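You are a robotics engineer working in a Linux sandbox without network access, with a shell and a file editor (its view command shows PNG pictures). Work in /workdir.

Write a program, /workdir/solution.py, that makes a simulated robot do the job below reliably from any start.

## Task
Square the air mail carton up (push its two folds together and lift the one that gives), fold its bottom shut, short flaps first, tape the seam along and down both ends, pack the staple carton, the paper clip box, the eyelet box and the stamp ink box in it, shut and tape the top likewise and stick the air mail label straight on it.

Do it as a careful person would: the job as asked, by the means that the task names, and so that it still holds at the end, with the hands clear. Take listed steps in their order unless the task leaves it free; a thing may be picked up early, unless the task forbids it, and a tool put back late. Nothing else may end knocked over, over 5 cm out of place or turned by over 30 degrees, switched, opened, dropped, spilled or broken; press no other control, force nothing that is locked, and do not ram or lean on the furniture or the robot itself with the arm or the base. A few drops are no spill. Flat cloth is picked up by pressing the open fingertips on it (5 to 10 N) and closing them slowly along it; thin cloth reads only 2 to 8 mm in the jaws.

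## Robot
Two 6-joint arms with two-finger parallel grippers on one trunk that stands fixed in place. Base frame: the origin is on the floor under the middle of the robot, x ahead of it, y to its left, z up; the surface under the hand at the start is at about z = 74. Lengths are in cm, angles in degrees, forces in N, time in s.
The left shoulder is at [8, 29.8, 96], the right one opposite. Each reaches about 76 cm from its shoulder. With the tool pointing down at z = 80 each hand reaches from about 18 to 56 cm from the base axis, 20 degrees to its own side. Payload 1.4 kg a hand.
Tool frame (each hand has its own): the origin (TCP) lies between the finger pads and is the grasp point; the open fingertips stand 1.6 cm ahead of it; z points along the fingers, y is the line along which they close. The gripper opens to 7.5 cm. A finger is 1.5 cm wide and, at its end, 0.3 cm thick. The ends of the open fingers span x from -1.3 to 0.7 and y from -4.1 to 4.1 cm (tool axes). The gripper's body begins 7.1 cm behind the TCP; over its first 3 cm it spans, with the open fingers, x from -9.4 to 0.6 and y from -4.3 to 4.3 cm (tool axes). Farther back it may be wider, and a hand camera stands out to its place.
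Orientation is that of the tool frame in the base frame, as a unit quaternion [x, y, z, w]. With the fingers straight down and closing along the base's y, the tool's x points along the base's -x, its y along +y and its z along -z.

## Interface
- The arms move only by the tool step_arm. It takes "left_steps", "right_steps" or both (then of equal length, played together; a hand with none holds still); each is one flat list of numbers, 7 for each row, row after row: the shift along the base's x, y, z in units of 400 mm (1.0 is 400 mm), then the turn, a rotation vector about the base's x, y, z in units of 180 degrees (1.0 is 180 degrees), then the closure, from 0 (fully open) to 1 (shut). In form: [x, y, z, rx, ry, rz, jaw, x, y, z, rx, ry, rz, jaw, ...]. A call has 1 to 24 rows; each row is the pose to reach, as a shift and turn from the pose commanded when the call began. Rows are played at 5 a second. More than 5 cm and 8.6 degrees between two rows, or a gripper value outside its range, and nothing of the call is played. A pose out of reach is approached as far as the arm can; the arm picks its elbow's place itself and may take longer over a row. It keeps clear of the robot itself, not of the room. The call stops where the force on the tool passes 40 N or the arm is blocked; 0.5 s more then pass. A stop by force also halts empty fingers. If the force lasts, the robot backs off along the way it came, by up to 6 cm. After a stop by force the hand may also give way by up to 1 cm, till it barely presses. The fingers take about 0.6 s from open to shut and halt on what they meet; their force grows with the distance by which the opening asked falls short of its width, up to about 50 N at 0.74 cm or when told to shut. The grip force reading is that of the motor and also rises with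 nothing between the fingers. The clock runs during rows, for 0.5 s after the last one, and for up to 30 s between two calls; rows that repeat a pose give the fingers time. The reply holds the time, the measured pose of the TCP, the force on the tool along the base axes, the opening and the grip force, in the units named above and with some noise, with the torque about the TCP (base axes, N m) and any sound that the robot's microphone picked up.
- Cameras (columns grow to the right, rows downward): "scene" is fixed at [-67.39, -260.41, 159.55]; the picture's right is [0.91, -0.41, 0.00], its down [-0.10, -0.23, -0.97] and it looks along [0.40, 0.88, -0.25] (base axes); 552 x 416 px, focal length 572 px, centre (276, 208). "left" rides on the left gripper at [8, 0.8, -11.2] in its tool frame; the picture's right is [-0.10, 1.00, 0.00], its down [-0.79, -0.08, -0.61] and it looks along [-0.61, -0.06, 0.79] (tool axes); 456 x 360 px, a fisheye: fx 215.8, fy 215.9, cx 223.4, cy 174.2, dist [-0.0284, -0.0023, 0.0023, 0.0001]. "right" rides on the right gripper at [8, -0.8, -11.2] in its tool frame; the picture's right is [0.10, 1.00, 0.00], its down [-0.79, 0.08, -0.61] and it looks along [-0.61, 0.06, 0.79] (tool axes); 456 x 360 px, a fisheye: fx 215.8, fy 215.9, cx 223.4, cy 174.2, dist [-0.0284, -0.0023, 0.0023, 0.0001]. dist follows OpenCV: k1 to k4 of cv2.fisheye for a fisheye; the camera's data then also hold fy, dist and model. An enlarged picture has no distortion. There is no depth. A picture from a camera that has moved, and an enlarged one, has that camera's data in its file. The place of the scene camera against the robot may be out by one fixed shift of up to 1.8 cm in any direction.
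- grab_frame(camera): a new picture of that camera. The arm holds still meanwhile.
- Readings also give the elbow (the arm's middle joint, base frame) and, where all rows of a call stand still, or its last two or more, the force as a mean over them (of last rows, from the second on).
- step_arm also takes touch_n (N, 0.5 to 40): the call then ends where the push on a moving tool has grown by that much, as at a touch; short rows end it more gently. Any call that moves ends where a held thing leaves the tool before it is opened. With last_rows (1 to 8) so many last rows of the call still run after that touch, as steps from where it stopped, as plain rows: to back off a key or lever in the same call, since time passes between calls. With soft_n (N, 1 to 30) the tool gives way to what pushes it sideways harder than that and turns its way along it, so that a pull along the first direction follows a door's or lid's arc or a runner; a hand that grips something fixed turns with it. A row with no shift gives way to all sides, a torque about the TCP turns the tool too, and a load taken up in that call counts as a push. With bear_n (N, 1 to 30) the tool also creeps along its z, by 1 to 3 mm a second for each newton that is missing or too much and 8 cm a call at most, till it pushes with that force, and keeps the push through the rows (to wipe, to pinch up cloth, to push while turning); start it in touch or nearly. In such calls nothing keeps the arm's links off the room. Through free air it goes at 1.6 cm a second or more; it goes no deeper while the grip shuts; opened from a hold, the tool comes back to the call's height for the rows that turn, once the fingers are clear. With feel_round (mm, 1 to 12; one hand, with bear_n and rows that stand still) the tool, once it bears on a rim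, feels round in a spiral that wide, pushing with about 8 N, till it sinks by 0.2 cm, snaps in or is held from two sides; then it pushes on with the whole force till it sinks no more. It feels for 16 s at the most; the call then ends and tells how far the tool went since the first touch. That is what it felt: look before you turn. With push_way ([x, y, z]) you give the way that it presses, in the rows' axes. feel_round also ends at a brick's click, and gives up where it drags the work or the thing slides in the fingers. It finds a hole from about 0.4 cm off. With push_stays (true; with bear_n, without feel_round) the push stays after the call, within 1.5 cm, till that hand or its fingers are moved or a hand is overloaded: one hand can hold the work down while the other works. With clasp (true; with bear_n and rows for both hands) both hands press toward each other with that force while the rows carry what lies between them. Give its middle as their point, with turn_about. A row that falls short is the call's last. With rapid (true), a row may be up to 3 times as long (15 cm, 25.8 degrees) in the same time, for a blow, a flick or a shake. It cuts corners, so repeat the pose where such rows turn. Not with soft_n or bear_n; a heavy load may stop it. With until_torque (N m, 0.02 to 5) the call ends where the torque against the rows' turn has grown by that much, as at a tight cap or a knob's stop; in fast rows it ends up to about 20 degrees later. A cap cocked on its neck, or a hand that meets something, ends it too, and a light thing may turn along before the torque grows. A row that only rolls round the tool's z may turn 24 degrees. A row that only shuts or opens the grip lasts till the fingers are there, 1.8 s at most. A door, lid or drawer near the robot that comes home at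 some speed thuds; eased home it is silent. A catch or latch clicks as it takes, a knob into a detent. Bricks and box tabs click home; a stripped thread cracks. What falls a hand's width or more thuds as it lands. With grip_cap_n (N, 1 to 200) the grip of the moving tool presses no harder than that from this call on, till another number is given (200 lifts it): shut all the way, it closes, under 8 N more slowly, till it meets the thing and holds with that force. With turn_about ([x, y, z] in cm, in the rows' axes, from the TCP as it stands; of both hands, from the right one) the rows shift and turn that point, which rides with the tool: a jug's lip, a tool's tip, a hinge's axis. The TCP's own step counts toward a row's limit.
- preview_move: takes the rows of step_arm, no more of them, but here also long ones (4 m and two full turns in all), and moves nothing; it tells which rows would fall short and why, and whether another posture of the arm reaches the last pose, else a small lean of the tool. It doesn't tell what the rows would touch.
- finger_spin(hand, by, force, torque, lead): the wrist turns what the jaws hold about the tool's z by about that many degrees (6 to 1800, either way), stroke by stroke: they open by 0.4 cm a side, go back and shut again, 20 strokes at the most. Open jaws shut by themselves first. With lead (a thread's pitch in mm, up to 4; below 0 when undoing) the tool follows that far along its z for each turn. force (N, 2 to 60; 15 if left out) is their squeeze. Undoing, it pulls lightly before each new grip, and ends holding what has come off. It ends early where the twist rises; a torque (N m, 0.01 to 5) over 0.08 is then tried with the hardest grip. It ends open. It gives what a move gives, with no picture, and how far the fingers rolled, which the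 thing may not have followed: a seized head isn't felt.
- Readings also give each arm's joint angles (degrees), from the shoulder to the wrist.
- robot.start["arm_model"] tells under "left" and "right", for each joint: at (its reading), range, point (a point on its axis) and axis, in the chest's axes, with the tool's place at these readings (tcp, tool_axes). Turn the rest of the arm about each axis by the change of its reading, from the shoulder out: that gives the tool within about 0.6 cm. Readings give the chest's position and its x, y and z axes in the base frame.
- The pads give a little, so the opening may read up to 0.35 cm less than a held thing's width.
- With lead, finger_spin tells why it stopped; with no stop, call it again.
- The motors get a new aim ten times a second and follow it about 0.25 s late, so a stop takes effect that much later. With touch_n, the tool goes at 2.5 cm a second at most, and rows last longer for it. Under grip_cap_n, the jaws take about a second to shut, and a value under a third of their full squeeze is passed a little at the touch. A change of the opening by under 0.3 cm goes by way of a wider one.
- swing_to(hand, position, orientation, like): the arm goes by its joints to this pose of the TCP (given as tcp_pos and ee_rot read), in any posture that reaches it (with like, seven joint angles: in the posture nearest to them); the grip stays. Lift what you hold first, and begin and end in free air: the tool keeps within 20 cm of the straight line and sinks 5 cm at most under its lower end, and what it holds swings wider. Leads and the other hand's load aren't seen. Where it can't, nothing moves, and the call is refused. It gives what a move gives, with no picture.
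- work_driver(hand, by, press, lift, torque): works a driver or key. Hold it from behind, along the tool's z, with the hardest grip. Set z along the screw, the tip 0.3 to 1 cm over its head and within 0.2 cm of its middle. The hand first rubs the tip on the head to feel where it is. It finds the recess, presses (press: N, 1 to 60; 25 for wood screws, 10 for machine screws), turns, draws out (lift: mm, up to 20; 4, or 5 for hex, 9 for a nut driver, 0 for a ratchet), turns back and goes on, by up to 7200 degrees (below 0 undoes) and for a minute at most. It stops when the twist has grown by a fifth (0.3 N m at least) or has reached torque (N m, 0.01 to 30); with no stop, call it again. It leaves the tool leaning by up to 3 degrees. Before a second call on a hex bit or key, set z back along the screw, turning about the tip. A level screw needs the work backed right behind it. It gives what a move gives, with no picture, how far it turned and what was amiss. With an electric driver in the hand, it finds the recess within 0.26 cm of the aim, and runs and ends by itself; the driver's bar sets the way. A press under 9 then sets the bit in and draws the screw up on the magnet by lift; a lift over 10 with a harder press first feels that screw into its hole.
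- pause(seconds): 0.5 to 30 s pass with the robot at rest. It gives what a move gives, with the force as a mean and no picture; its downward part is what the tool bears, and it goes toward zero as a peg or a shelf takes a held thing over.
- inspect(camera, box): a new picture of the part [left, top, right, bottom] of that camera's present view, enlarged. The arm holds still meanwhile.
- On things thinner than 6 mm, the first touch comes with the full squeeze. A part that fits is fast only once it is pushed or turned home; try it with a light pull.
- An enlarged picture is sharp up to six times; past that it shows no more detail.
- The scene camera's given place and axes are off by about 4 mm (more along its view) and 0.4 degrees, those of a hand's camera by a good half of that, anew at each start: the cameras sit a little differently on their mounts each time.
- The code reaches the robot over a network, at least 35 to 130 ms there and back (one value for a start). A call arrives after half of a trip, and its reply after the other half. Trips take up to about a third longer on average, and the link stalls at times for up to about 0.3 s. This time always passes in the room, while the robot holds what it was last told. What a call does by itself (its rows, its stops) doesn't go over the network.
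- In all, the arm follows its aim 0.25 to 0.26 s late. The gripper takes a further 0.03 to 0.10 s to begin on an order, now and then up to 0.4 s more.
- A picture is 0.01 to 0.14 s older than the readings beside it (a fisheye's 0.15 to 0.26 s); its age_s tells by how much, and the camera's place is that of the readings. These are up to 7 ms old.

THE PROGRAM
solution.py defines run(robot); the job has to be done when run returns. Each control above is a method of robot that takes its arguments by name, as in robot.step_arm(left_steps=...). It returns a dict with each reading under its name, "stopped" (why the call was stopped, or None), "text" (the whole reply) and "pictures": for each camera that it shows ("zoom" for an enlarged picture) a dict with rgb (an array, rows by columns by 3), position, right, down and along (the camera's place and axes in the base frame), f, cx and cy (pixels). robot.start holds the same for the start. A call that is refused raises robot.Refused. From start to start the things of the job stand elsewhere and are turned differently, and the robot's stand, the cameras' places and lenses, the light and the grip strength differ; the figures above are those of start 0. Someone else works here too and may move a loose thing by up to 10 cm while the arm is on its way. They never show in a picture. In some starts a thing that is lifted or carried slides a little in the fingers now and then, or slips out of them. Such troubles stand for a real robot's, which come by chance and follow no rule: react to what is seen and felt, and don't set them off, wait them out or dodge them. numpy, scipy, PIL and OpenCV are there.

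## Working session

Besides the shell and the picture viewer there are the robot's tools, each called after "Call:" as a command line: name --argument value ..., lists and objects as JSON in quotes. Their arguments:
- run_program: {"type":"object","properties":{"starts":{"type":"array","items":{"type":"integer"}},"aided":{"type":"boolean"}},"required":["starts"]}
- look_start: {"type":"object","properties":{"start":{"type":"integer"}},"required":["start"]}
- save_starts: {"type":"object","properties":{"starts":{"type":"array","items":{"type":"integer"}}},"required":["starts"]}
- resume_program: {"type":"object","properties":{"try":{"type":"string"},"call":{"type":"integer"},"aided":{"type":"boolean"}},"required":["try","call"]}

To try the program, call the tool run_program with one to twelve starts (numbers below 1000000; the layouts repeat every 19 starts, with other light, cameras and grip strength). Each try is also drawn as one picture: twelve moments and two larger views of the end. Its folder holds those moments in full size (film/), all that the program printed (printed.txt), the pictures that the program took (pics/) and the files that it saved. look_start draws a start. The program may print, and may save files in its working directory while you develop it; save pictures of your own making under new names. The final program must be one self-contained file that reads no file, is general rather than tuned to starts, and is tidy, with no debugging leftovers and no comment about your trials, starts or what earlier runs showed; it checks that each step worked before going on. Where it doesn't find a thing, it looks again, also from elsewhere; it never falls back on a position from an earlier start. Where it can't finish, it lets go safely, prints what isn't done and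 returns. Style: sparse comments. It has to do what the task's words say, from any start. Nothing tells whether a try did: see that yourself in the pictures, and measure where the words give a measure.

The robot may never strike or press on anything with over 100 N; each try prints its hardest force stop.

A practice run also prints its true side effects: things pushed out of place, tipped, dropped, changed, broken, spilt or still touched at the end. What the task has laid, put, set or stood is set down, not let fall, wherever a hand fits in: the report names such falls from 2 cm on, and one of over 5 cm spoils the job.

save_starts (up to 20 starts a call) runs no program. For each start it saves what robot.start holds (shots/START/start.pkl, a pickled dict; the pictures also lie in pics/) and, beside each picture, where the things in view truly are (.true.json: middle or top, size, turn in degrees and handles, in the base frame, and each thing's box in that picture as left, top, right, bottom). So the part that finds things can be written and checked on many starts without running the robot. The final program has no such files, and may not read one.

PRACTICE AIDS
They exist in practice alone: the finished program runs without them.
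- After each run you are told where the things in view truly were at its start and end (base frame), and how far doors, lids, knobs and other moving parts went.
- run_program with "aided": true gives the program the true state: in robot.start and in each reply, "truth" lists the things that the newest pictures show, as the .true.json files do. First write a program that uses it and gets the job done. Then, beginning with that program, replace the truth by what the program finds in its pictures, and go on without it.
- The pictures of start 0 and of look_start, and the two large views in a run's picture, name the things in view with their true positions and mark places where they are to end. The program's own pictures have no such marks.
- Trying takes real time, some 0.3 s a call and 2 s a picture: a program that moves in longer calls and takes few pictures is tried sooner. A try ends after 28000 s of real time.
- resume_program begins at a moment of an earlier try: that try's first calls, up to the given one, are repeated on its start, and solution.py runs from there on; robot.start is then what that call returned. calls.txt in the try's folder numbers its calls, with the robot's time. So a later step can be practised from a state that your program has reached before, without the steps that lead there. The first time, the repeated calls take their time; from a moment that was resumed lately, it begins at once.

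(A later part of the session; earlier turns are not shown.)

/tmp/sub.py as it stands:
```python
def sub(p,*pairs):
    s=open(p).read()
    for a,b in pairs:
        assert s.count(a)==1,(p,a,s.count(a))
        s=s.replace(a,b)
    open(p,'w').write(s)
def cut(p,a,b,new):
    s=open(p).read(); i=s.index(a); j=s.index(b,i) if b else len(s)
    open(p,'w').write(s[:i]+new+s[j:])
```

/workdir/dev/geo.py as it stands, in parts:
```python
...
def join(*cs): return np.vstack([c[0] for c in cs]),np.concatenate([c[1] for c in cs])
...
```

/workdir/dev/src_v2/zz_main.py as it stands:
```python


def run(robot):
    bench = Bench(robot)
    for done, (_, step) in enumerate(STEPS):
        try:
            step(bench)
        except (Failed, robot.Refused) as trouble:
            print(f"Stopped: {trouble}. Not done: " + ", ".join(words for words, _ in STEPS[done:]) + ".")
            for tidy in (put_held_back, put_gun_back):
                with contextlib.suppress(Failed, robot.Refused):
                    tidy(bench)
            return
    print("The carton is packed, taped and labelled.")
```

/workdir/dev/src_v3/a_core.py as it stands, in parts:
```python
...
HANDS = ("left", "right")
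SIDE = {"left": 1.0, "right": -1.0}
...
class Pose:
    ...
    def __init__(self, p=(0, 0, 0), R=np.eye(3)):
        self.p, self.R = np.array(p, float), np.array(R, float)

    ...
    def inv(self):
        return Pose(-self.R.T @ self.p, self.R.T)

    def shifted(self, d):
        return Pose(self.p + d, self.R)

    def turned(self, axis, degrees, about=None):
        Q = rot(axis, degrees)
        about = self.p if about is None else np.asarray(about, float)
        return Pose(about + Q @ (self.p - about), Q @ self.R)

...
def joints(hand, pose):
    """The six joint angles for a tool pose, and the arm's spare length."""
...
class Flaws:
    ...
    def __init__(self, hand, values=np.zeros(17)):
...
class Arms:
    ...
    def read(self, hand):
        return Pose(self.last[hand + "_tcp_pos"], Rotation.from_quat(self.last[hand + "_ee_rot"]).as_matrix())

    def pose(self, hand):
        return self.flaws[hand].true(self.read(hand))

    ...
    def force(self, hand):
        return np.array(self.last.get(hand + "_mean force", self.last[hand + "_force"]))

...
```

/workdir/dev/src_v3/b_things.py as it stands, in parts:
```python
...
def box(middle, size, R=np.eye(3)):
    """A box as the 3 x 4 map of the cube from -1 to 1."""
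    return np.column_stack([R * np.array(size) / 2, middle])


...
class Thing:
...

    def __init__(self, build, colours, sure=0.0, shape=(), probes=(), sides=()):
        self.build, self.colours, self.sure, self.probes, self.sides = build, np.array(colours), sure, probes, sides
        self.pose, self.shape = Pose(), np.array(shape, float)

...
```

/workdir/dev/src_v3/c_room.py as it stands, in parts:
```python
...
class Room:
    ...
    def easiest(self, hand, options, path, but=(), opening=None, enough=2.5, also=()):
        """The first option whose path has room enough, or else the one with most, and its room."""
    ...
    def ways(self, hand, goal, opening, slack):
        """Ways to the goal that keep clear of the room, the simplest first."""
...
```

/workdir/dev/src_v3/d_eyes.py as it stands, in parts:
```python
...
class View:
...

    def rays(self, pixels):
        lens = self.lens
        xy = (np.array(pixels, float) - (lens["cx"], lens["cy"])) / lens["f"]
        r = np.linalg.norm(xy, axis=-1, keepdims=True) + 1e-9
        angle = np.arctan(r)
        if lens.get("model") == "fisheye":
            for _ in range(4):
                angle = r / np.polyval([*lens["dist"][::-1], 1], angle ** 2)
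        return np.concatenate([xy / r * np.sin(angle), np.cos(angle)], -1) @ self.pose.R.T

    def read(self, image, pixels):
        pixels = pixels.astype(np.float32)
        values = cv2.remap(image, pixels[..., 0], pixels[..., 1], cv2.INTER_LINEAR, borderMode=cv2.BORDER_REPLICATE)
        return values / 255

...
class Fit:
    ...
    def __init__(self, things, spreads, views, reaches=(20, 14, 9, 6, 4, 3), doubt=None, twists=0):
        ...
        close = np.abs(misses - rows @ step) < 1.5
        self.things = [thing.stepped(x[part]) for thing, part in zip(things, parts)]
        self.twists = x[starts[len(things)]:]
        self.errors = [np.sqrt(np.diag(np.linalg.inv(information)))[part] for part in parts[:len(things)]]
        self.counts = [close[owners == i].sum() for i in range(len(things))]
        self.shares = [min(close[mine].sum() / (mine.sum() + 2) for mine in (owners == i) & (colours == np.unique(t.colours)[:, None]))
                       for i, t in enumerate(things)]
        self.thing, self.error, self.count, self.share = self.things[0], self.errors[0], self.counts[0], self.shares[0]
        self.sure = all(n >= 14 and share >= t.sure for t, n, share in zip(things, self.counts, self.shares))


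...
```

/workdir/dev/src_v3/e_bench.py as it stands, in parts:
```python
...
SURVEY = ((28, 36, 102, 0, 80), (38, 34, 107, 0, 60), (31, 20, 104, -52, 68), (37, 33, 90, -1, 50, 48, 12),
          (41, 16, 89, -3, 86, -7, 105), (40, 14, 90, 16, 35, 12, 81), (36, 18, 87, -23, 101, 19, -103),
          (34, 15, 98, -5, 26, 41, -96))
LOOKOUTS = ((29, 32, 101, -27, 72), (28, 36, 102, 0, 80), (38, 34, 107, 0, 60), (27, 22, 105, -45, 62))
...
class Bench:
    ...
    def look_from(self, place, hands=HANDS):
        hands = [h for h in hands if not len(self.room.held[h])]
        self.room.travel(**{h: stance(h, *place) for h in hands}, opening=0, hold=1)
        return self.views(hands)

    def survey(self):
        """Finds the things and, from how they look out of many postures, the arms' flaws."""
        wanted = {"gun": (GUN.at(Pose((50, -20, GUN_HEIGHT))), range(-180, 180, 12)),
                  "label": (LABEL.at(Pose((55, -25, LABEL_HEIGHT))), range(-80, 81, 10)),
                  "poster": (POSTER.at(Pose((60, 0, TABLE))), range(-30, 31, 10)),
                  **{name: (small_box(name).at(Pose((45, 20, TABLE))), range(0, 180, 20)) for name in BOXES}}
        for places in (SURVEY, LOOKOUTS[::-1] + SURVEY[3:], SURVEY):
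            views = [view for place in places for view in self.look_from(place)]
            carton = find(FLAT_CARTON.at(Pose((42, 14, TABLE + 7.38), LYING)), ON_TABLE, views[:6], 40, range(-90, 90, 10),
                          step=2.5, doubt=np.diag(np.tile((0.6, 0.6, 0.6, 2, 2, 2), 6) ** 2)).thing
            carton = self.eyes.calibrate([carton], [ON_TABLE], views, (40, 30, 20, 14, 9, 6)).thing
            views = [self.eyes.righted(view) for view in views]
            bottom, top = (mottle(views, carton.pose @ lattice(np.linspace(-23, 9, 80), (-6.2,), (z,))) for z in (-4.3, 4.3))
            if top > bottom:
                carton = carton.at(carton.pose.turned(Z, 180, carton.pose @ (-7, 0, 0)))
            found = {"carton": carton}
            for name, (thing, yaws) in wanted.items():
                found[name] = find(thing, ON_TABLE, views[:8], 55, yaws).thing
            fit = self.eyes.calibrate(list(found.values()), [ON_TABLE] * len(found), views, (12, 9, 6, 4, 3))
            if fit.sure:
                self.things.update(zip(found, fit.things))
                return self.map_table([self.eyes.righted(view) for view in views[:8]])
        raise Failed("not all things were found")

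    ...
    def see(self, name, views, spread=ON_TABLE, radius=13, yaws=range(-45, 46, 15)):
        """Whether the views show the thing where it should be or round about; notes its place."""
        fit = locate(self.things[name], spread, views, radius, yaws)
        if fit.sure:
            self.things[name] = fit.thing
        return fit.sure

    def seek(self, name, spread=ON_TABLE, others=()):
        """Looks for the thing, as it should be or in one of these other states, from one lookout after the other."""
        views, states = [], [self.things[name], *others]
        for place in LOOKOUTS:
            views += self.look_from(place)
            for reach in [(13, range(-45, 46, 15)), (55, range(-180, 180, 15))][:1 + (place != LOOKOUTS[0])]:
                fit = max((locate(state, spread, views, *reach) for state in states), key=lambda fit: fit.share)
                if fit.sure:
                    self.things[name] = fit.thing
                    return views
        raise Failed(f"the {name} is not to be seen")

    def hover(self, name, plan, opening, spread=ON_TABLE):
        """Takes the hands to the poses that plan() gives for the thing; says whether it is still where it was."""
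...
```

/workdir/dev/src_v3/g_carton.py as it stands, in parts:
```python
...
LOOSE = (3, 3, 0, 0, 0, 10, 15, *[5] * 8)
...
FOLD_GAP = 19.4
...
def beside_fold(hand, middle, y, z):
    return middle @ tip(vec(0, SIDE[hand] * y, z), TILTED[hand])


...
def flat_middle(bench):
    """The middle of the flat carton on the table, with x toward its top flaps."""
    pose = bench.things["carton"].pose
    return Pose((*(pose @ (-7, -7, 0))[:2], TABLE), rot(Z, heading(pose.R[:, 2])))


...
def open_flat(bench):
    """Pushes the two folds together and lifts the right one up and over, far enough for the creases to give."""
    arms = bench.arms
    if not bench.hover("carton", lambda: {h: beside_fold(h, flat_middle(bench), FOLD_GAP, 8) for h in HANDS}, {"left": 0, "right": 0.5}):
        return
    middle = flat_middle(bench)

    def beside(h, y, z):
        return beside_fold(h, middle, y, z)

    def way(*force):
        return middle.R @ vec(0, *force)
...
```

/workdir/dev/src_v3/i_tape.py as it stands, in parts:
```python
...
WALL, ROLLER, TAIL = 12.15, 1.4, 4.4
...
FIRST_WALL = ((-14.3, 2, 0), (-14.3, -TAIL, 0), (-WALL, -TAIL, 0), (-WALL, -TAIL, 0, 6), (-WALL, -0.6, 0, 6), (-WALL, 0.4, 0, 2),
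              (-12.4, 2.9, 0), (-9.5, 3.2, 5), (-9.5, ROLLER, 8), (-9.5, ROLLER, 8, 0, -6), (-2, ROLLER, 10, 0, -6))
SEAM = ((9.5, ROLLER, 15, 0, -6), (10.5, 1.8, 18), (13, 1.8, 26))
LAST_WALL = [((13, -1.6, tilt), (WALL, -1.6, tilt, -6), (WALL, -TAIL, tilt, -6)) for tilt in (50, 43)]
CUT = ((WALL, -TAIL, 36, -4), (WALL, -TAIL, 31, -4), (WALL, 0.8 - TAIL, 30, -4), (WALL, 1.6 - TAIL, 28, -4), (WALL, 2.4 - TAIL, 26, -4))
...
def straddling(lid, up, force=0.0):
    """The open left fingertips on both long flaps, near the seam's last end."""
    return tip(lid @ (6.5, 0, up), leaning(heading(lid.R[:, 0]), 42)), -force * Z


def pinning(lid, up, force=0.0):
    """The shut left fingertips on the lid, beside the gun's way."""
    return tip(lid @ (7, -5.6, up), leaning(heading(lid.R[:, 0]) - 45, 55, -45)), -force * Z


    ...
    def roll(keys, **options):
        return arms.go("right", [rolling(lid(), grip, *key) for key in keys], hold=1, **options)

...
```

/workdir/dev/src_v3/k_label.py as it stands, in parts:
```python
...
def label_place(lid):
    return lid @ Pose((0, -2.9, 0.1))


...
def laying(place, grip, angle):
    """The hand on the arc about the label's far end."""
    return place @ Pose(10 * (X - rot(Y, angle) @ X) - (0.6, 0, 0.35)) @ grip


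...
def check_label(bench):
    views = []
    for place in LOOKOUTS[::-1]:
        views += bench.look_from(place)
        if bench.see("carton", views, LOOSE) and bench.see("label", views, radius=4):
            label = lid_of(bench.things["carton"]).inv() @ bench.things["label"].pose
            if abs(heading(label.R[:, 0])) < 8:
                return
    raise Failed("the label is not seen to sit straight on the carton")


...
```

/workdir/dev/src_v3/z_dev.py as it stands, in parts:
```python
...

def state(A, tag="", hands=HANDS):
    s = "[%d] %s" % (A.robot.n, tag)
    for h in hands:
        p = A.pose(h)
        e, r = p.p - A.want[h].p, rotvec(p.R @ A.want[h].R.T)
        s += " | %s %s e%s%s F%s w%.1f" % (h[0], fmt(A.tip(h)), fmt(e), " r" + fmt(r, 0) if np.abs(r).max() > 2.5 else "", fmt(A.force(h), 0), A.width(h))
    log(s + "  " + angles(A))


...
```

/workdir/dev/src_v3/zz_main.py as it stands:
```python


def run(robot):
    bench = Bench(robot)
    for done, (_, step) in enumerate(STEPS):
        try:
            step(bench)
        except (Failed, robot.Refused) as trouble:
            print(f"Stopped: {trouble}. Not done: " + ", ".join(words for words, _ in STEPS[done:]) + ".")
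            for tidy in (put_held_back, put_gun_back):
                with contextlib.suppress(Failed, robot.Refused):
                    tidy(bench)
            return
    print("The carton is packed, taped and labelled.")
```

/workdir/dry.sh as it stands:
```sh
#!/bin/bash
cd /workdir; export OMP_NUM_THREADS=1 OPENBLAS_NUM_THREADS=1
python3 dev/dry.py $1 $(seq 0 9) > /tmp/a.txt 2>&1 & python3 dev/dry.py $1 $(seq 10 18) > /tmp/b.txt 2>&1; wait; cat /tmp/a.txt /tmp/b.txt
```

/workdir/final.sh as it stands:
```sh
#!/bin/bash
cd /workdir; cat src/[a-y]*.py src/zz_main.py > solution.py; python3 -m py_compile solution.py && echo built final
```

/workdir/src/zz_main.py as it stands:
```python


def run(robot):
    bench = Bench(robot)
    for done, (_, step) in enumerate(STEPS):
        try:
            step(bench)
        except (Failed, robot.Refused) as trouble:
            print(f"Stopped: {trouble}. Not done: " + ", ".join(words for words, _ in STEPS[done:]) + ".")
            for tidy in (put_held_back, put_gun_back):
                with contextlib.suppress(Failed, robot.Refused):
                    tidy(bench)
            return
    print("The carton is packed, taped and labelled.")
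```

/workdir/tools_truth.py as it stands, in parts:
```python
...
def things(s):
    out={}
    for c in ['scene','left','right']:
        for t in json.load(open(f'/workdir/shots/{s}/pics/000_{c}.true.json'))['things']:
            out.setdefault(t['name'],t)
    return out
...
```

```bash
cd /workdir; cat > /tmp/e.py <<'E'
exec(open('/tmp/sub.py').read())
sub('src/d_eyes.py',('''        self.sure = all(n >= 14 and share >= t.sure for t, n, share in zip(things, self.counts, self.shares))
''','''        self.trust = min((n >= 14) * share / t.sure for t, n, share in zip(things, self.counts, self.shares))
        self.sure = self.trust >= 1
'''))
sub('src/b_things.py',('def __init__(self, build, colours, sure=0.0,','def __init__(self, build, colours, sure=1.0,'))
sub('src/e_bench.py',('''        for places in (SURVEY, LOOKOUTS[::-1] + SURVEY[3:], SURVEY):''','''        for places, enough in ((SURVEY, 1), (LOOKOUTS[::-1] + SURVEY[3:], 0.93), (SURVEY, 0.85)):'''),
('''            if fit.sure:
                self.things.update''','''            if fit.trust >= enough:
                self.things.update'''),
('''        for place in LOOKOUTS:
            views += self.look_from(place)
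            for reach''','''        for place, enough in zip(LOOKOUTS, (1, 0.97, 0.92, 0.85)):
            views += self.look_from(place)
            for reach'''),
('''                if fit.sure:
                    self.things[name] = fit.thing
                    return views''','''                if fit.trust >= enough:
                    self.things[name] = fit.thing
                    return views'''))
sub('src/k_label.py',('''        if bench.see("carton", views, LOOSE) and bench.see("label", views, radius=4):''','''        bench.see("carton", views, LOOSE)
        if bench.see("label", views, radius=4):'''))
E
python /tmp/e.py; grep -n "\.sure\b" src/*.py dev/dry.py | cut -c1-150; grep -n "\.error" src/[a-y]*.py | cut -c1-160; sed -n 80,345p src/a_core.py
```

```text
src/b_things.py:56:        self.build, self.colours, self.sure, self.probes, self.sides = build, np.array(colours), sure, probes, sides
src/d_eyes.py:196:        self.trust = min((n >= 14) * share / t.sure for t, n, share in zip(things, self.counts, self.shares))
src/d_eyes.py:197:        self.sure = self.trust >= 1
src/d_eyes.py:239:    if radius and not fit.sure:
src/e_bench.py:85:        if fit.sure:
src/e_bench.py:87:        return fit.sure
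src/i_tape.py:75:    grip = seat(fit.thing.shape).inv() if fit.sure else BACKWARD
src/j_pack.py:26:    return fit.sure and np.all(np.abs(fit.thing.shape) < (0.8, 0.9, 10))
src/d_eyes.py:191:        self.errors = [np.sqrt(np.diag(np.linalg.inv(information)))[part] for part in parts[:len(things)]]
src/d_eyes.py:195:        self.thing, self.error, self.count, self.share = self.things[0], self.errors[0], self.counts[0], self.shares[0]
    def inv(self):
        return Pose(-self.R.T @ self.p, self.R.T)

    def shifted(self, d):
        return Pose(self.p + d, self.R)

    def turned(self, axis, degrees, about=None):
        Q = rot(axis, degrees)
        about = self.p if about is None else np.asarray(about, float)
        return Pose(about + Q @ (self.p - about), Q @ self.R)

    def toward(self, other, t):
        return Pose(self.p + t * (other.p - self.p), turn(t * rotvec(other.R @ self.R.T)) @ self.R)

    def gap(self, other):
        return np.linalg.norm(other.p - self.p), np.linalg.norm(rotvec(other.R @ self.R.T))

    def near(self, other, distance, angle):
        return max(np.divide(self.gap(other), (distance, angle))) < 1


# ---------------------------------------------------------------- arm model

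UPPER, FORE, FORE_BEND = 26.4, np.hypot(24.5, 6.0), np.degrees(np.arctan2(6.0, 24.5))
STIFFNESS = vec(80, 80, 80, 10, 10, 10)
FRICTION = vec(0.27, 0.52, 0.52, 0.4, 0.43, 0.37)
TIP = vec(-0.2, 0, 1.6)
OPEN = 7.5
LIMITS = np.array([[-148, 148], [-88, 118], [22, 175], [-88, 88], [2, 178], [-118, 118]], float)


def joints(hand, pose):
    """The six joint angles for a tool pose, and the arm's spare length."""
    x, _, z = pose.R.T
    wrist = pose.p - 16.63 * z - 4.4 * x - vec(6, 30 * SIDE[hand], 96)
    q1 = heading(wrist)
    out, side = flat(q1), flat(q1 + 90)
    pitch = np.degrees(np.arctan2(-z[2], z @ out))
    swing = np.degrees(np.arcsin(np.clip(z @ side, -1, 1)))
    r = wrist @ out - 2 - 7.4 * np.cos(np.radians(pitch))
    h = wrist[2] + 7.4 * np.sin(np.radians(pitch))
    d = np.hypot(r, h)
    bend = np.degrees(np.arccos(np.clip((d * d - UPPER ** 2 - FORE ** 2) / (2 * UPPER * FORE), -1, 1)))
    q2 = np.degrees(np.arctan2(r, h) - np.arctan2(FORE * np.sin(np.radians(bend)),
                                                  UPPER + FORE * np.cos(np.radians(bend))))
    q3 = bend + FORE_BEND
    q4 = wrap(pitch - (q2 + q3 - 90))
    rest = rot(Z, q1) @ rot(Y, pitch) @ rot(Z, swing) @ frame(X, -Z)
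    roll = heading(rest.T @ x)
    return vec(q1, q2, q3, q4, 90 + swing, roll), UPPER + FORE - d


def chain(hand, q):
    """The tool pose at these joint angles, with each joint's place and axis."""
    base, plane = vec(6, 30 * SIDE[hand], 96), rot(Z, q[0])
    shoulder = base + 2 * plane[:, 0]
    elbow = shoulder + UPPER * (plane @ rot(Y, q[1]))[:, 2]
    knuckle = elbow + FORE * (plane @ rot(Y, q[1] + q[2] - FORE_BEND))[:, 2]
    link = plane @ rot(Y, q[1] + q[2] + q[3] - 90)
    wrist = knuckle + 7.4 * link[:, 0]
    R = link @ rot(Z, q[4] - 90) @ frame(X, -Z) @ rot(Z, q[5])
    places = np.array([base, shoulder, elbow, knuckle, wrist, wrist])
    axes = np.array([Z, plane[:, 1], plane[:, 1], plane[:, 1], link[:, 2], R[:, 2]])
    return Pose(wrist + 16.63 * R[:, 2] + 4.4 * R[:, 0], R), places, axes


def tip(point, R):
    """The tool pose that has the fingertips at the point."""
    return Pose(point - R @ TIP, R)


def margin(hand, pose):
    """How many degrees the pose keeps from the nearest joint stop or from full stretch."""
    q, spare = joints(hand, pose)
    room = np.minimum(q - LIMITS[:, 0], LIMITS[:, 1] - q)
    room[4] -= 8
    return min(room.min(), 8 * spare)


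def twist(place, axis, about):
    """The shift and turn of a point for one degree round an axis through a place."""
    return np.r_[np.radians(np.cross(axis, about - place)), axis]


class Flaws:
    """How far an arm truly is from its readings: joint offsets, its base's shift and tilt, its camera's seat."""

    SPREAD = vec(0.6, 1.0, 0.8, 2.4, 0.9, 2.4, 0.45, 0.5, 0.4, 0.3, 0.5, 0.2, 0.2, 0.25, 0.3, 0.3, 0.3)

    def __init__(self, hand, values=np.zeros(17)):
        self.hand, self.values = hand, values
        self.foot = vec(6, 30 * SIDE[hand], 96)
        usual, places, axes = chain(hand, joints(hand, Pose((38, 22 * SIDE[hand], 84), down()))[0])
        turns = [(p, a) for p, a in zip(places, axes)] + [(self.foot, X), (self.foot, Y)]
        self.made_up = np.array([twist(p, a, usual.p)[:3] for p, a in turns])
        tilt = vec(*values[9:11] + (-0.25 * SIDE[hand], -0.9), 0)
        shift = values[6:9] + (0, 0.4 * SIDE[hand], 0.15) - np.r_[values[:6], tilt[:2]] @ self.made_up
        self.base = Pose(self.foot + shift, turn(tilt)) @ Pose(-self.foot)
        self.seat = Pose(values[11:14], turn(values[14:]))

    def offsets(self, q):
        pose, places, axes = chain(self.hand, q)
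        weight = np.einsum("ij,ij->i", axes, np.cross(pose @ (-3.5, 0, -11) - places, -0.1 * Z))
        return self.values[:6] + weight * (0, 0, 0, 0.45, 1.0, 1.0) + (0, 0.7, 0, 0, 0, 0)

    def true(self, read):
        q = joints(self.hand, read)[0]
        return self.base @ chain(self.hand, q + self.offsets(q))[0]

    def levers(self, tool, camera):
        """How each of the values shifts and turns the camera."""
        _, places, axes = chain(self.hand, joints(self.hand, tool)[0])
        turns = [(p, a) for p, a in zip(places, axes)] + [(self.foot, X), (self.foot, Y)]
        turns = np.array([twist(p, a, camera.p) for p, a in turns]) - np.pad(self.made_up, ((0, 0), (0, 3)))
        return np.vstack([turns[:6], np.eye(3, 6), turns[6:], np.kron(np.eye(2), camera.R.T)]).T

    def command(self, pose, forces, trail):
        """The command under which the soft arm stands at the pose and exerts these (force, tool point) pairs.

        The trail is dragged behind the joints, to tell which way friction acts. At a joint's stop the first
        pair's point keeps its place and the orientation gives way."""
        pose, point = self.base.inv() @ pose, forces[0][1]
        q = joints(self.hand, pose)[0]
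        reached, places, axes = chain(self.hand, q)
        torques = sum(np.einsum("ij,ij->i", axes, np.cross((pose @ at - places) / 100, force)) for force, at in forces)
        q = q - self.offsets(q) + np.degrees(torques / STIFFNESS)
        trail[:] = np.clip(trail, q - 0.5, q + 0.5)
        q = q + 2 * FRICTION * (q - trail)
        goal = chain(self.hand, q)[0] @ point + pose @ point - reached @ point
        for _ in range(10):
            q = np.clip(q, *LIMITS.T)
            reached, places, axes = chain(self.hand, q)
            miss = goal - reached @ point
            if np.linalg.norm(miss) < 0.02:
                break
            levers = np.cross(axes, reached @ point - places) * ((q > LIMITS[:, 0]) & (q < LIMITS[:, 1]))[:, None]
            q = q + np.degrees(levers @ np.linalg.solve(levers.T @ levers + 9 * np.eye(3), miss))
        return reached


def bridge(before, row, stride):
    """The row of commands, led up to by as many rows as strides of this length need."""
    parts = max(int(max(np.divide(before[h].gap(row[h]), (stride, 8.5)))) + 1 for h in row)
    return [{h: before[h].toward(row[h], (k + 1) / parts) for h in row} for k in range(parts)]


class Arms:
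    """Moves both arms. A waypoint is a pose, or a pose and the force that the hand is to exert there."""

    def __init__(self, robot):
        self.robot = robot
        self.last = robot.start
        self.flaws = {h: Flaws(h) for h in HANDS}
        self.want = {h: self.pose(h) for h in HANDS}
        self.told = {h: self.read(h) for h in HANDS}
        self.trail = {h: joints(h, self.read(h))[0] for h in HANDS}
        self.push = {h: np.zeros(3) for h in HANDS}
        self.point = {h: TIP for h in HANDS}
        self.load = {h: (np.zeros(3), TIP) for h in HANDS}
        self.opening = {h: OPEN for h in HANDS}
        self.lost = set()

    def read(self, hand):
        return Pose(self.last[hand + "_tcp_pos"], Rotation.from_quat(self.last[hand + "_ee_rot"]).as_matrix())

    def pose(self, hand):
        return self.flaws[hand].true(self.read(hand))

    def tip(self, hand):
        return self.pose(hand) @ TIP

    def force(self, hand):
        return np.array(self.last.get(hand + "_mean force", self.last[hand + "_force"]))

    def width(self, hand):
        return self.last[hand + "_gripper_width"]

    def wait(self, seconds=0.5):
        self.last = self.robot.pause(seconds=seconds)

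    def move(self, left=None, right=None, speed=20.0, spin=40.0, opening=None, hold=0, **options):
        """Go through one waypoint or a list of them a hand; returns why that was cut short, or None."""
        paths = {h: p if isinstance(p, list) else [p] for h, p in zip(HANDS, (left, right)) if p is not None}
        legs = max(len(p) for p in paths.values())
        for h, p in paths.items():
            p = [w if isinstance(w, tuple) else (w, np.zeros(3)) for w in p]
            paths[h] = [(self.want[h], self.push[h])] + p + p[-1:] * (legs - len(p))
            asked = opening.get(h) if isinstance(opening, dict) else opening
            self.opening[h] = self.opening[h] if asked is None else asked

        def lasts(a, b):
            far, angle = a[0].gap(b[0])
            return max(far / speed, angle / spin, np.linalg.norm(b[1] - a[1]) / (3 * speed), 1e-6)

        ends = np.cumsum([0] + [max(lasts(p[i], p[i + 1]) for p in paths.values()) for i in range(legs)])
        marks = [0.0]
        for end in ends[1:]:
            if end - marks[-1] > 0.12 or end == ends[-1]:
                marks += list(np.linspace(marks[-1], end, max(int(np.ceil((end - marks[-1]) * 5 - 1e-6)), 1) + 1)[1:])
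        rows = []
        for t in marks[1:] + marks[-1:] * hold:
            i = int(np.clip(np.searchsorted(ends, t - 1e-9) - 1, 0, legs - 1))
            share = min((t - ends[i]) / (ends[i + 1] - ends[i]), 1.0)
            row = {}
            for h, p in paths.items():
                push = p[i][1] + share * (p[i + 1][1] - p[i][1])
                row[h] = self.flaws[h].command(p[i][0].toward(p[i + 1][0], share),
                                               [(push, self.point[h]), self.load[h]], self.trail[h])
            rows += bridge(rows[-1] if rows else self.told, row, 4.9)
        for h, p in paths.items():
            self.want[h], self.push[h] = p[-1]
        return self._play(rows, options)

    def _play(self, rows, options):
        while rows:
            size = -(-len(rows) // -(-len(rows) // 24))
            part, rows = {h: [row[h] for row in rows[:size]] for h in rows[0]}, rows[size:]
            steps = {h + "_steps": [float(v) for pose in poses for v in
                                    (*(pose.p - self.told[h].p) / 40, *rotvec(pose.R @ self.told[h].R.T) / 180,
                                     1 - self.opening[h] / OPEN)] for h, poses in part.items()}
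            self.last = self.robot.step_arm(**steps, **options)
            self.told.update({h: poses[-1] for h, poses in part.items()})
            short = any(key.startswith(h + " hand out of reach") for h in part for key in self.last)
            why = self.last["stopped"] or ("out of reach" if short else None)
            if why:
                # An arm that merely sags under its load may be taken for blocked at a call's end.
                sagged = "blocked" in why and any(f"row {size} ({h}" in why and self.load[h][0].any() for h in part)
                self._take_stock(part, go_on=sagged and rows)
                if not (sagged and rows):
                    return None if sagged else why
                rows[:1] = bridge(self.told, rows[0], 1.5)
        return None

    def _take_stock(self, moved, go_on):
        """A stop sets both arms' aims to where they are, so a hand that was holding something down presses anew."""
        hands = HANDS if self.last["stopped"] else moved
        pressing = {h: self.told[h] for h in hands if h not in moved and self.push[h].any()}
        self.wait(0.7)
        self.lost.update(hands)
        for h in hands:
            self.told[h] = self.flaws[h].command(self.pose(h), [self.load[h]], self.trail[h])
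            if h in moved and not go_on:
                self.want[h], self.push[h] = self.pose(h), np.zeros(3)
        if pressing:
            self._play(bridge(self.told, pressing, 1.5), {})

    def astray(self, hand):
        return hand in self.lost or np.linalg.norm(self.tip(hand) - self.want[hand] @ TIP) > 1.6

    def regain(self, hand):
        """After a stop the robot's aim is only roughly known; the tool's miss in free air tells the rest."""
        self.wait(0.7)
        pose, want, told = self.pose(hand), self.want[hand], self.told[hand]
        self.told[hand] = Pose(told.p + pose.p - want.p, pose.R @ want.R.T @ told.R)
        self.lost.discard(hand)
        self.go(hand, want, speed=8, hold=1)

    def go(self, hand, path, **options):
        return self.move(**{hand: path}, **options)

    def shift(self, hand, by, **options):
        return self.go(hand, self.want[hand].shifted(by), **options)

    def grip(self, hand, opening, **options):
        self.go(hand, (self.want[hand], self.push[hand]), opening=opening, **options)
        return self.width(hand)
```

```bash
cd /workdir; grep -n "\.error" src/z_dev.py dev/dry.py dev/rs.py | cut -c1-120; cat > /tmp/unused.py <<'E'
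import ast,re,glob,collections
src=''.join(open(f).read() for f in sorted(glob.glob('/workdir/src/[a-y]*.py'))+['/workdir/src/zz_main.py'])
T=ast.parse(src); loads=collections.Counter()
for n in ast.walk(T):
    if isinstance(n,ast.Name) and isinstance(n.ctx,ast.Load): loads[n.id]+=1
    if isinstance(n,ast.Attribute) and isinstance(n.ctx,ast.Load): loads[n.attr]+=1
for n in ast.walk(T):
    name=n.name if isinstance(n,(ast.FunctionDef,ast.ClassDef)) else n.id if isinstance(n,ast.Name) and isinstance(n.ctx,ast.Store) else n.attr if isinstance(n,ast.Attribute) and isinstance(n.ctx,ast.Store) else n.arg if isinstance(n,ast.arg) else None
    if name and not loads[name] and not name.startswith('_'): print('unused',name,n.lineno)
for fn in ast.walk(T):
    if isinstance(fn,ast.FunctionDef):
        L={x.id for x in ast.walk(fn) if isinstance(x,ast.Name) and isinstance(x.ctx,ast.Load)}
        for x in ast.walk(fn):
            name=x.id if isinstance(x,ast.Name) and isinstance(x.ctx,ast.Store) else x.arg if isinstance(x,ast.arg) else None
            if name and name not in L and name not in ('_','self'): print('local',fn.name,name)
print(len(src.split('\n')),'lines; longest',max(map(len,src.split('\n'))), sum(len(l)>130 for l in src.split('\n')))
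E
python /tmp/unused.py
```

```text
unused run 2128
unused error 833
2140 lines; longest 138 10
```

```bash
cd /workdir; grep -n "\.force(" src/[a-y]*.py | head; for m in $(grep -hoE "^    def [a-z_]+" src/[a-y]*.py | awk '{print $2}' | grep -v __ | sort -u); do c=$(cat src/[a-y]*.py src/zz_main.py | grep -cE "\.$m\b"); [ $c -eq 0 ] && echo "method $m unused"; done; cat > /tmp/e.py <<'E'
exec(open('/tmp/sub.py').read())
sub('src/d_eyes.py',('''        self.errors = [np.sqrt(np.diag(np.linalg.inv(information)))[part] for part in parts[:len(things)]]
''',''),('self.thing, self.error, self.count, self.share = self.things[0], self.errors[0], self.counts[0], self.shares[0]','self.thing, self.count, self.share = self.things[0], self.counts[0], self.shares[0]'))
E
python /tmp/e.py; grep -n "\.errors\?\b" src/*.py dev/dry.py dev/fake.py | head; cat src/[a-y]*.py | awk 'length>130' | cut -c1-140
```

```text
method agreement unused
method arc unused
method beside unused
method clasp unused
method contrast unused
method corner unused
method dab unused
method dragging unused
method force unused
method given unused
method here unused
method hold_down unused
method jams unused
method lid unused
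method merit unused
method off unused
method pin unused
method plan unused
method poses unused
method rays unused
method rim unused
method rooms unused
method shaft unused
method stroke unused
method tried unused
method warmth unused
method way unused
method yaw unused
        finders = {h: itertools.islice(self.ways(h, goals[h], wide[h], slack), skip, None) if h in goals else iter([[arms.want[h]]])
        share = np.einsum("nki,ni->nk", rgb[:, 1:7] - far[:, None], near - far) / (((near - far) ** 2).sum(axis=1)[:, None] + 1e-5)
        self.shares = [min(close[mine].sum() / (mine.sum() + 2) for mine in (owners == i) & (colours == np.unique(t.colours)[:, None]))
                           "walls": [box((self.near + 76, 0, 100), (2, 180, 80)), box((50, self.left_end + 1, 100), (120, 2, 80))],
    if not bench.hover("carton", lambda: {h: beside_fold(h, flat_middle(bench), FOLD_GAP, 8) for h in HANDS}, {"left": 0, "right": 0.5}):
        return [pose, pose.shifted((0, 1.5 * SIDE[h], 0.6)), pose.shifted((0, 3.5 * SIDE[h], 4)).turned(Y, -0.25 * joints(h, pose)[0][3])]
CUT = ((WALL, -TAIL, 36, -4), (WALL, -TAIL, 31, -4), (WALL, 0.8 - TAIL, 30, -4), (WALL, 1.6 - TAIL, 28, -4), (WALL, 2.4 - TAIL, 26, -4))
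        for left, keys in ((straddling(lid, 0)[0], FIRST_WALL[1::9]), (pinning(lid, 0)[0], SEAM[:1] + LAST_WALL[0][::2] + CUT[1:2])):
        if not (roll(SEAM[:1], speed=4) or roll(SEAM[1:] + LAST_WALL[0], speed=3, spin=15) and roll(LAST_WALL[1], speed=3, spin=15)):
        lid, lay = room.easiest("right", lids, lambda lid: [laying(label_place(lid), grip, a) for a in (0, 60)], ("carton",), 1.5, 2)
```

```bash
cd /workdir; grep -n "\.rays(" src/z_dev.py dev/sv.py dev/dry.py dev/rs.py dev/fake.py | cut -c1-100; cat > /tmp/e.py <<'E'
exec(open('/tmp/sub.py').read())
sub('src/a_core.py',('''    def force(self, hand):
        return np.array(self.last.get(hand + "_mean force", self.last[hand + "_force"]))

''',''))
cut('src/d_eyes.py','    def rays(self, pixels):','    def read(self, image','')
sub('src/z_dev.py',('def state(A, tag="", hands=HANDS):','''Arms.force = lambda self, hand: np.array(self.last.get(hand + "_mean force", self.last[hand + "_force"]))


def state(A, tag="", hands=HANDS):'''))
sub('src/c_room.py',('''        finders = {h: itertools.islice(self.ways(h, goals[h], wide[h], slack), skip, None) if h in goals else iter([[arms.want[h]]])
                   for h in HANDS}''','''        finders = {h: itertools.islice(self.ways(h, goals[h], wide[h], slack), skip, None) if h in goals
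                   else iter([[arms.want[h]]]) for h in HANDS}'''))
sub('src/d_eyes.py',('''        share = np.einsum("nki,ni->nk", rgb[:, 1:7] - far[:, None], near - far) / (((near - far) ** 2).sum(axis=1)[:, None] + 1e-5)
''','''        change = (near - far) / (((near - far) ** 2).sum(axis=1)[:, None] + 1e-5)
        share = np.einsum("nki,ni->nk", rgb[:, 1:7] - far[:, None], change)
'''),
('''        self.shares = [min(close[mine].sum() / (mine.sum() + 2) for mine in (owners == i) & (colours == np.unique(t.colours)[:, None]))
                       for i, t in enumerate(things)]''','''        self.shares = [min(close[mine].sum() / (mine.sum() + 2)
                           for mine in (owners == i) & (colours == np.unique(t.colours)[:, None])) for i, t in enumerate(things)]'''))
sub('src/e_bench.py',('''                           "walls": [box((self.near + 76, 0, 100), (2, 180, 80)), box((50, self.left_end + 1, 100), (120, 2, 80))],''',
'''                           "walls": [box((self.near + 76, 0, 100), (2, 180, 80)),
                                     box((50, self.left_end + 1, 100), (120, 2, 80))],'''))
sub('src/g_carton.py',('''    arms = bench.arms
    if not bench.hover("carton", lambda: {h: beside_fold(h, flat_middle(bench), FOLD_GAP, 8) for h in HANDS}, {"left": 0, "right": 0.5}):''',
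'''    arms, jaws = bench.arms, {"left": 0, "right": 0.5}
    if not bench.hover("carton", lambda: {h: beside_fold(h, flat_middle(bench), FOLD_GAP, 8) for h in HANDS}, jaws):'''),
('''        return [pose, pose.shifted((0, 1.5 * SIDE[h], 0.6)), pose.shifted((0, 3.5 * SIDE[h], 4)).turned(Y, -0.25 * joints(h, pose)[0][3])]''',
'''        eased = pose.turned(Y, -0.25 * joints(h, pose)[0][3])
        return [pose, pose.shifted((0, 1.5 * SIDE[h], 0.6)), eased.shifted((0, 3.5 * SIDE[h], 4))]'''))
sub('src/i_tape.py',('''CUT = ((WALL, -TAIL, 36, -4), (WALL, -TAIL, 31, -4), (WALL, 0.8 - TAIL, 30, -4), (WALL, 1.6 - TAIL, 28, -4), (WALL, 2.4 - TAIL, 26, -4))''',
'''CUT = [(WALL, back - TAIL, tilt, -4) for back, tilt in ((0, 36), (0, 31), (0.8, 30), (1.6, 28), (2.4, 26))]'''),
('''        for left, keys in ((straddling(lid, 0)[0], FIRST_WALL[1::9]), (pinning(lid, 0)[0], SEAM[:1] + LAST_WALL[0][::2] + CUT[1:2])):''',
'''        for left, keys in ((straddling(lid, 0)[0], FIRST_WALL[1::9]), (pinning(lid, 0)[0], (SEAM[0], *LAST_WALL[0][::2], CUT[1]))):'''),
('''        if not (roll(SEAM[:1], speed=4) or roll(SEAM[1:] + LAST_WALL[0], speed=3, spin=15) and roll(LAST_WALL[1], speed=3, spin=15)):''',
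'''        slowly = {"speed": 3, "spin": 15}
        if not (roll(SEAM[:1], speed=4) or roll(SEAM[1:] + LAST_WALL[0], **slowly) and roll(LAST_WALL[1], **slowly)):'''))
sub('src/k_label.py',('''        lid, lay = room.easiest("right", lids, lambda lid: [laying(label_place(lid), grip, a) for a in (0, 60)], ("carton",), 1.5, 2)''',
'''        lid, lay = room.easiest("right", lids, lambda lid: [laying(label_place(lid), grip, angle) for angle in (0, 60)],
                                but=("carton",), opening=1.5, enough=2)'''))
sub('src/i_tape.py',('''        for left, keys in ((straddling(lid, 0)[0], FIRST_WALL[1::9]), (pinning(lid, 0)[0], (SEAM[0], *LAST_WALL[0][::2], CUT[1]))):''',
'''        for left, keys in ((straddling(lid, 0)[0], (FIRST_WALL[1], FIRST_WALL[-1])),
                           (pinning(lid, 0)[0], (SEAM[0], *LAST_WALL[0][::2], CUT[1]))):'''))
E
python /tmp/e.py; grep -n "CUT" src/z_dev.py dev/dry.py | head -3; python /tmp/unused.py; FROM=1 ./dry.sh 11 2>&1 | tail -8
```

```text
unused run 2120
2132 lines; longest 130 0
                                                   ~~~~^^^
  File "/workdir/src/g_carton.py", line 139, in square_up
    bench.seek("carton", LOOSE, others=[before])
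    ~~~~~~~~~~^^^^^^^^^^^^^^^^^^^^^^^^^^^^^^^^^^
  File "/workdir/src/e_bench.py", line 97, in seek
    if fit.trust >= enough:
       ^^^^^^^^^
AttributeError: 'FakeFit' object has no attribute 'trust'
```

```bash
cd /workdir; grep -n "class FakeFit" -A6 dev/dry.py | cut -c1-200; sed -i 's/^class FakeFit.*:$/&\n    trust = 1/' dev/dry.py; FROM=1 ./dry.sh 11 2>&1 | tail -8
```

```text
43:class FakeFit:
44-    sure=True; share=1.0
45-def locate(thing,spread,views,*a):
46-    f=FakeFit(); f.thing=thing
47-    n=sum(len(v.outline(thing.colours,thing.boxes())[0]) for v in views)
48-    g=sys._getframe(1)
49-    while g.f_code.co_name in ('see','seek','hover','<genexpr>'): g=g.f_back
13 spot 42 2 flat 42 -2 park (37 -40) 49 t=789 n=436 pics=110 cpu=11 tape(42 2 144) tape(42 2 140) label skew 0 pitch 20 hd 80 
14 spot 42 2 flat 42 -2 park (37 -40) 49 t=775 n=427 pics=112 cpu=11 tape(42 2 144) tape(42 2 140) label skew -10 pitch 20 hd 90 
    take_up: l-stamp 1.1
15 spot 42 2 flat 42 -2 park (28 -40) 55 t=807 n=453 pics=112 cpu=12 tape(42 2 144) tape(42 2 140) label skew 20 pitch 40 hd 70 
16 spot 42 2 flat 42 -2 park (37 -40) 49 t=822 n=459 pics=115 cpu=11 tape(42 2 144) tape(42 2 140) label skew 0 pitch 20 hd 80 
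17 spot 42 2 flat 42 -2 park (36 -40) 49 t=830 n=468 pics=120 cpu=11 tape(42 2 144) tape(42 2 140) label skew 0 pitch 30 hd 80 
18 spot 42 2 flat 42 -2 park (37 -40) 49 t=827 n=464 pics=114 cpu=12 tape(42 2 144) tape(42 2 140) label skew 10 pitch 50 hd 70 
    take_up: r-label 1.3
```

```bash
cd /workdir; ./final.sh; cp solution.py dev/final_v2.py
```

```text
built final
```

Call:
run_program --starts '[188,189,190,191,192,193,194,195,196,197,198,199]'

```text
start 188: the program ran to its end; ended at 997 s after 543 calls; force stops 1, the hardest at 40 N; side effects: none; picture: runs/062_start188/film.png
truly, at the start (base frame, cm): staple carton middle [30.2, 15.8, 75.5], turned 84.0 degrees; air mail carton inside top [48.5, -4.1, 81.3], turned 158.0 degrees; paper clip box middle [55.6, 34.3, 75.2], turned -170.0 degrees; eyelet box middle [42.1, 14.7, 75.4], turned -106.0 degrees; stamp ink box middle [38.2, 28.8, 75.7], turned -50.0 degrees; air mail label middle [52.9, -48.7, 81.5], turned -59.0 degrees; blue tape gun middle [38.9, -30.4, 76.9], turned 4.0 degrees; label feeder middle [55.1, -47.4, 77.7], turned -59.0 degrees; air mail carton front top flap middle [43.5, -16.3, 74.2], turned to 0.0 degrees (shut 90.0, open 0.0); air mail carton back top flap middle [30.6, -10.9, 75.1], turned to 0.0 degrees (shut 90.0, open 0.0); air mail carton left top flap middle [46.9, -17.2, 74.8], turned to 0.0 degrees (shut 90.0, open 0.0); air mail carton right top flap middle [27.5, -9.2, 74.4], turned to -0.0 degrees (shut 90.0, open 0.0)
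truly, at the end (base frame, cm): air mail label middle [45.1, 0.8, 84.5], turned -11.0 degrees; blue tape gun middle [39.1, -30.6, 76.9], turned 3.0 degrees; air mail carton left top flap middle [44.3, 9.0, 83.7], turned to 93.1 degrees (shut 90.0, open 0.0); air mail carton left wall middle [44.9, 12.6, 79.2], turned to 87.3 degrees (shut 90.0, open 0.0); air mail carton right wall middle [40.4, -8.3, 79.2], turned to 87.3 degrees (shut 90.0, open 0.0); label feeder middle [55.1, -47.4, 77.7], turned -59.0 degrees; air mail carton right top flap middle [41.0, -4.8, 83.8], turned to 92.4 degrees (shut 90.0, open 0.0); air mail carton back top flap middle [39.1, 2.6, 84.3], turned to 90.0 degrees (shut 90.0, open 0.0); air mail carton back wall middle [35.6, 3.3, 79.2], turned to 92.7 degrees (shut 90.0, open 0.0); air mail carton front top flap middle [46.2, 1.7, 84.3], turned to 90.3 degrees (shut 90.0, open 0.0)
truly, parts that move: air mail carton front top flap turns from 90 (shut) to 0 (open) degrees: 0 at the start, -9 to 90.4 on the way, 90.3 at the end; air mail carton back top flap turns from 90 (shut) to 0 (open) degrees: 0 at the start, -10.6 to 90.4 on the way, 90 at the end; air mail carton left top flap turns from 90 (shut) to 0 (open) degrees: 0 at the start, 0 to 154.7 on the way, 93.1 at the end; air mail carton right top flap turns from 90 (shut) to 0 (open) degrees: -0 at the start, -1.5 to 153.1 on the way, 92.4 at the end; air mail carton right bottom flap turns from 90 (shut) to 0 (open) degrees: -0 at the start, -0.1 to 154.1 on the way, 89.8 at the end; air mail carton back bottom flap turns from 90 (shut) to 0 (open) degrees: 0 at the start, 0 to 90.4 on the way, 90 at the end; air mail carton back wall turns from 90 (shut) to 0 (open) degrees: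 178 at the start, 45 to 178 on the way, 92.7 at the end; air mail carton left wall turns from 90 (shut) to 0 (open) degrees: 2 at the start, 2 to 135 on the way, 87.3 at the end
The carton is packed, taped and labelled.

start 189: the program ran to its end; ended at 919 s after 491 calls; force stops 0; side effects: none; picture: runs/062_start189/film.png
truly, at the start (base frame, cm): staple carton middle [43.1, 22.0, 75.5], turned 89.0 degrees; air mail carton inside top [31.5, 2.6, 81.3], turned -68.0 degrees; paper clip box middle [59.3, 27.5, 75.2], turned 130.0 degrees; eyelet box middle [54.3, 8.4, 75.4], turned 60.0 degrees; stamp ink box middle [58.7, 41.1, 75.7], turned -176.0 degrees; air mail label middle [49.0, -52.1, 81.5], turned -125.0 degrees; air mail carton back bottom flap middle [32.8, -11.9, 75.1], turned to 0.0 degrees (shut 90.0, open 0.0); air mail carton right bottom flap middle [34.5, -15.0, 74.4], turned to -0.0 degrees (shut 90.0, open 0.0); air mail carton back wall middle [40.8, -8.7, 75.1], turned to 178.0 degrees (shut 90.0, open 0.0); air mail carton right wall middle [42.2, -12.0, 74.4], turned to 2.0 degrees (shut 90.0, open 0.0); air mail carton front bottom flap middle [27.6, 1.1, 74.2], turned to 0.0 degrees (shut 90.0, open 0.0); air mail carton left bottom flap middle [26.7, 4.5, 74.8], turned to 0.0 degrees (shut 90.0, open 0.0); air mail carton back top flap middle [48.8, -5.5, 75.1], turned to 0.0 degrees (shut 90.0, open 0.0); air mail carton left wall middle [34.3, 7.5, 74.8], turned to 2.0 degrees (shut 90.0, open 0.0); air mail carton right top flap middle [49.8, -8.9, 74.4], turned to -0.0 degrees (shut 90.0, open 0.0); air mail carton front top flap middle [43.6, 7.5, 74.2], turned to 0.0 degrees (shut 90.0,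 open 0.0)
truly, at the end (base frame, cm): air mail carton middle [49.9, -0.9, 79.2], turned -113.0 degrees; air mail label middle [45.3, 0.2, 84.5], turned -23.0 degrees; blue tape gun middle [48.8, -38.1, 76.9], turned -5.0 degrees; air mail carton right wall middle [39.1, -8.3, 79.2], turned to 87.3 degrees (shut 90.0, open 0.0); air mail carton left top flap middle [46.0, 8.1, 83.8], turned to 91.6 degrees (shut 90.0, open 0.0); label feeder middle [51.1, -53.6, 77.7], turned -125.0 degrees; air mail carton right top flap middle [40.3, -5.0, 83.9], turned to 90.6 degrees (shut 90.0, open 0.0); air mail carton left wall middle [47.3, 11.4, 79.2], turned to 87.3 degrees (shut 90.0, open 0.0); air mail carton back top flap middle [39.7, 2.6, 84.3], turned to 89.9 degrees (shut 90.0, open 0.0); air mail carton back wall middle [36.4, 4.0, 79.2], turned to 92.7 degrees (shut 90.0, open 0.0); air mail carton front top flap middle [46.6, 0.5, 84.3], turned to 90.3 degrees (shut 90.0, open 0.0); air mail carton back bottom flap middle [39.7, 2.6, 74.2], turned to 90.0 degrees (shut 90.0, open 0.0)
truly, parts that move: air mail carton back bottom flap turns from 90 (shut) to 0 (open) degrees: 0 at the start, 0 to 90.4 on the way, 90 at the end; air mail carton right bottom flap turns from 90 (shut) to 0 (open) degrees: -0 at the start, -0 to 155.4 on the way, 89.7 at the end; air mail carton back wall turns from 90 (shut) to 0 (open) degrees: 178 at the start, 45 to 178 on the way, 92.7 at the end; air mail carton right wall turns from 90 (shut) to 0 (open) degrees: 2 at the start, 2 to 135 on the way, 87.3 at the end; air mail carton front bottom flap turns from 90 (shut) to 0 (open) degrees: 0 at the start, 0 to 90.4 on the way, 90 at the end; air mail carton left bottom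 flap turns from 90 (shut) to 0 (open) degrees: 0 at the start, 0 to 151 on the way, 89.7 at the end; air mail carton back top flap turns from 90 (shut) to 0 (open) degrees: 0 at the start, -10.5 to 90.4 on the way, 89.9 at the end; air mail carton left wall turns from 90 (shut) to 0 (open) degrees: 2 at the start, 2 to 135 on the way, 87.3 at the end
The carton is packed, taped and labelled.

start 190: the program ran to its end; ended at 928 s after 506 calls; force stops 0; side effects: none; picture: runs/062_start190/film.png
truly, at the start (base frame, cm): air mail carton middle [40.4, 1.4, 74.2], turned -58.0 degrees; staple carton middle [49.0, 23.6, 75.5], turned -156.0 degrees; air mail carton inside top [36.6, -1.0, 81.3], turned -58.0 degrees; paper clip box middle [36.1, 44.4, 75.2], turned -136.0 degrees; eyelet box middle [49.4, 41.7, 75.4], turned 97.0 degrees; stamp ink box middle [58.1, 33.5, 75.7], turned -85.0 degrees; air mail label middle [56.2, -54.6, 81.5], turned -69.0 degrees; blue tape gun middle [50.5, -36.3, 76.9], turned 1.0 degrees; air mail carton right bottom flap middle [42.7, -17.8, 74.4], turned to -0.0 degrees (shut 90.0, open 0.0); air mail carton back bottom flap middle [40.5, -15.0, 75.1], turned to 0.0 degrees (shut 90.0, open 0.0); label feeder middle [58.6, -53.7, 77.7], turned -69.0 degrees; air mail carton back wall middle [47.8, -10.5, 75.1], turned to 178.0 degrees (shut 90.0, open 0.0); air mail carton front bottom flap middle [33.1, -3.2, 74.2], turned to 0.0 degrees (shut 90.0, open 0.0)
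truly, at the end (base frame, cm): air mail label middle [44.9, 0.7, 84.5], turned -12.0 degrees; blue tape gun middle [50.6, -36.5, 76.9], turned 0.0 degrees; air mail carton left top flap middle [44.6, 8.4, 83.8], turned to 91.3 degrees (shut 90.0, open 0.0); air mail carton left wall middle [45.2, 11.9, 79.2], turned to 87.3 degrees (shut 90.0, open 0.0); air mail carton right wall middle [40.5, -8.9, 79.2], turned to 87.3 degrees (shut 90.0, open 0.0); air mail carton right top flap middle [41.2, -5.4, 83.8], turned to 91.2 degrees (shut 90.0, open 0.0); air mail carton back top flap middle [39.3, 2.0, 84.3], turned to 89.9 degrees (shut 90.0, open 0.0); air mail carton back wall middle [35.8, 2.8, 79.2], turned to 92.7 degrees (shut 90.0, open 0.0); label feeder middle [58.6, -53.7, 77.7], turned -69.0 degrees; air mail carton front top flap middle [46.5, 1.0, 84.3], turned to 90.3 degrees (shut 90.0, open 0.0)
truly, parts that move: air mail carton right bottom flap turns from 90 (shut) to 0 (open) degrees: -0 at the start, -0 to 152.3 on the way, 89.7 at the end; air mail carton back bottom flap turns from 90 (shut) to 0 (open) degrees: 0 at the start, 0 to 90.4 on the way, 89.9 at the end; air mail carton back wall turns from 90 (shut) to 0 (open) degrees: 178 at the start, 45 to 178 on the way, 92.7 at the end; air mail carton front bottom flap turns from 90 (shut) to 0 (open) degrees: 0 at the start, 0 to 90.4 on the way, 89.9 at the end; air mail carton left top flap turns from 90 (shut) to 0 (open) degrees: 0 at the start, 0 to 151.4 on the way, 91.3 at the end; air mail carton left wall turns from 90 (shut) to 0 (open) degrees: 2 at the start, 2 to 135 on the way, 87.3 at the end; air mail carton front top flap turns from 90 (shut) to 0 (open) degrees: 0 at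 the start, -6.8 to 90.4 on the way, 90.3 at the end; air mail carton left bottom flap turns from 90 (shut) to 0 (open) degrees: 0 at the start, 0 to 154.1 on the way, 89.7 at the end
The carton is packed, taped and labelled.

start 191: the program ran to its end; ended at 908 s after 486 calls; force stops 0; side effects: none; picture: runs/062_start191/film.png
truly, at the start (base frame, cm): air mail carton middle [25.1, 15.2, 74.2], turned -92.0 degrees; staple carton middle [22.6, 43.0, 75.5], turned -120.0 degrees; air mail carton inside top [20.6, 15.3, 81.3], turned -92.0 degrees; paper clip box middle [33.1, 40.1, 75.2], turned 62.0 degrees; eyelet box middle [50.4, 22.4, 75.4], turned -125.0 degrees; stamp ink box middle [46.8, 35.6, 75.7], turned -136.0 degrees; air mail label middle [43.5, -40.0, 81.5], turned -90.0 degrees; air mail carton back wall middle [24.7, 1.2, 75.1], turned to 178.0 degrees (shut 90.0, open 0.0); air mail carton back top flap middle [33.3, 0.9, 75.1], turned to 0.0 degrees (shut 90.0, open 0.0); air mail carton back bottom flap middle [16.0, 1.4, 75.1], turned to 0.0 degrees (shut 90.0, open 0.0); air mail carton front top flap middle [33.7, 14.9, 74.2], turned to 0.0 degrees (shut 90.0, open 0.0); air mail carton left wall middle [25.2, 18.7, 74.8], turned to 2.0 degrees (shut 90.0, open 0.0); air mail carton left top flap middle [33.4, 18.4, 74.8], turned to 0.0 degrees (shut 90.0, open 0.0); air mail carton front bottom flap middle [16.5, 15.4, 74.2], turned to 0.0 degrees (shut 90.0, open 0.0); air mail carton left bottom flap middle [17.0, 18.9, 74.8], turned to 0.0 degrees (shut 90.0, open 0.0); blue tape gun middle [29.9, -26.6, 76.9], turned 10.0 degrees
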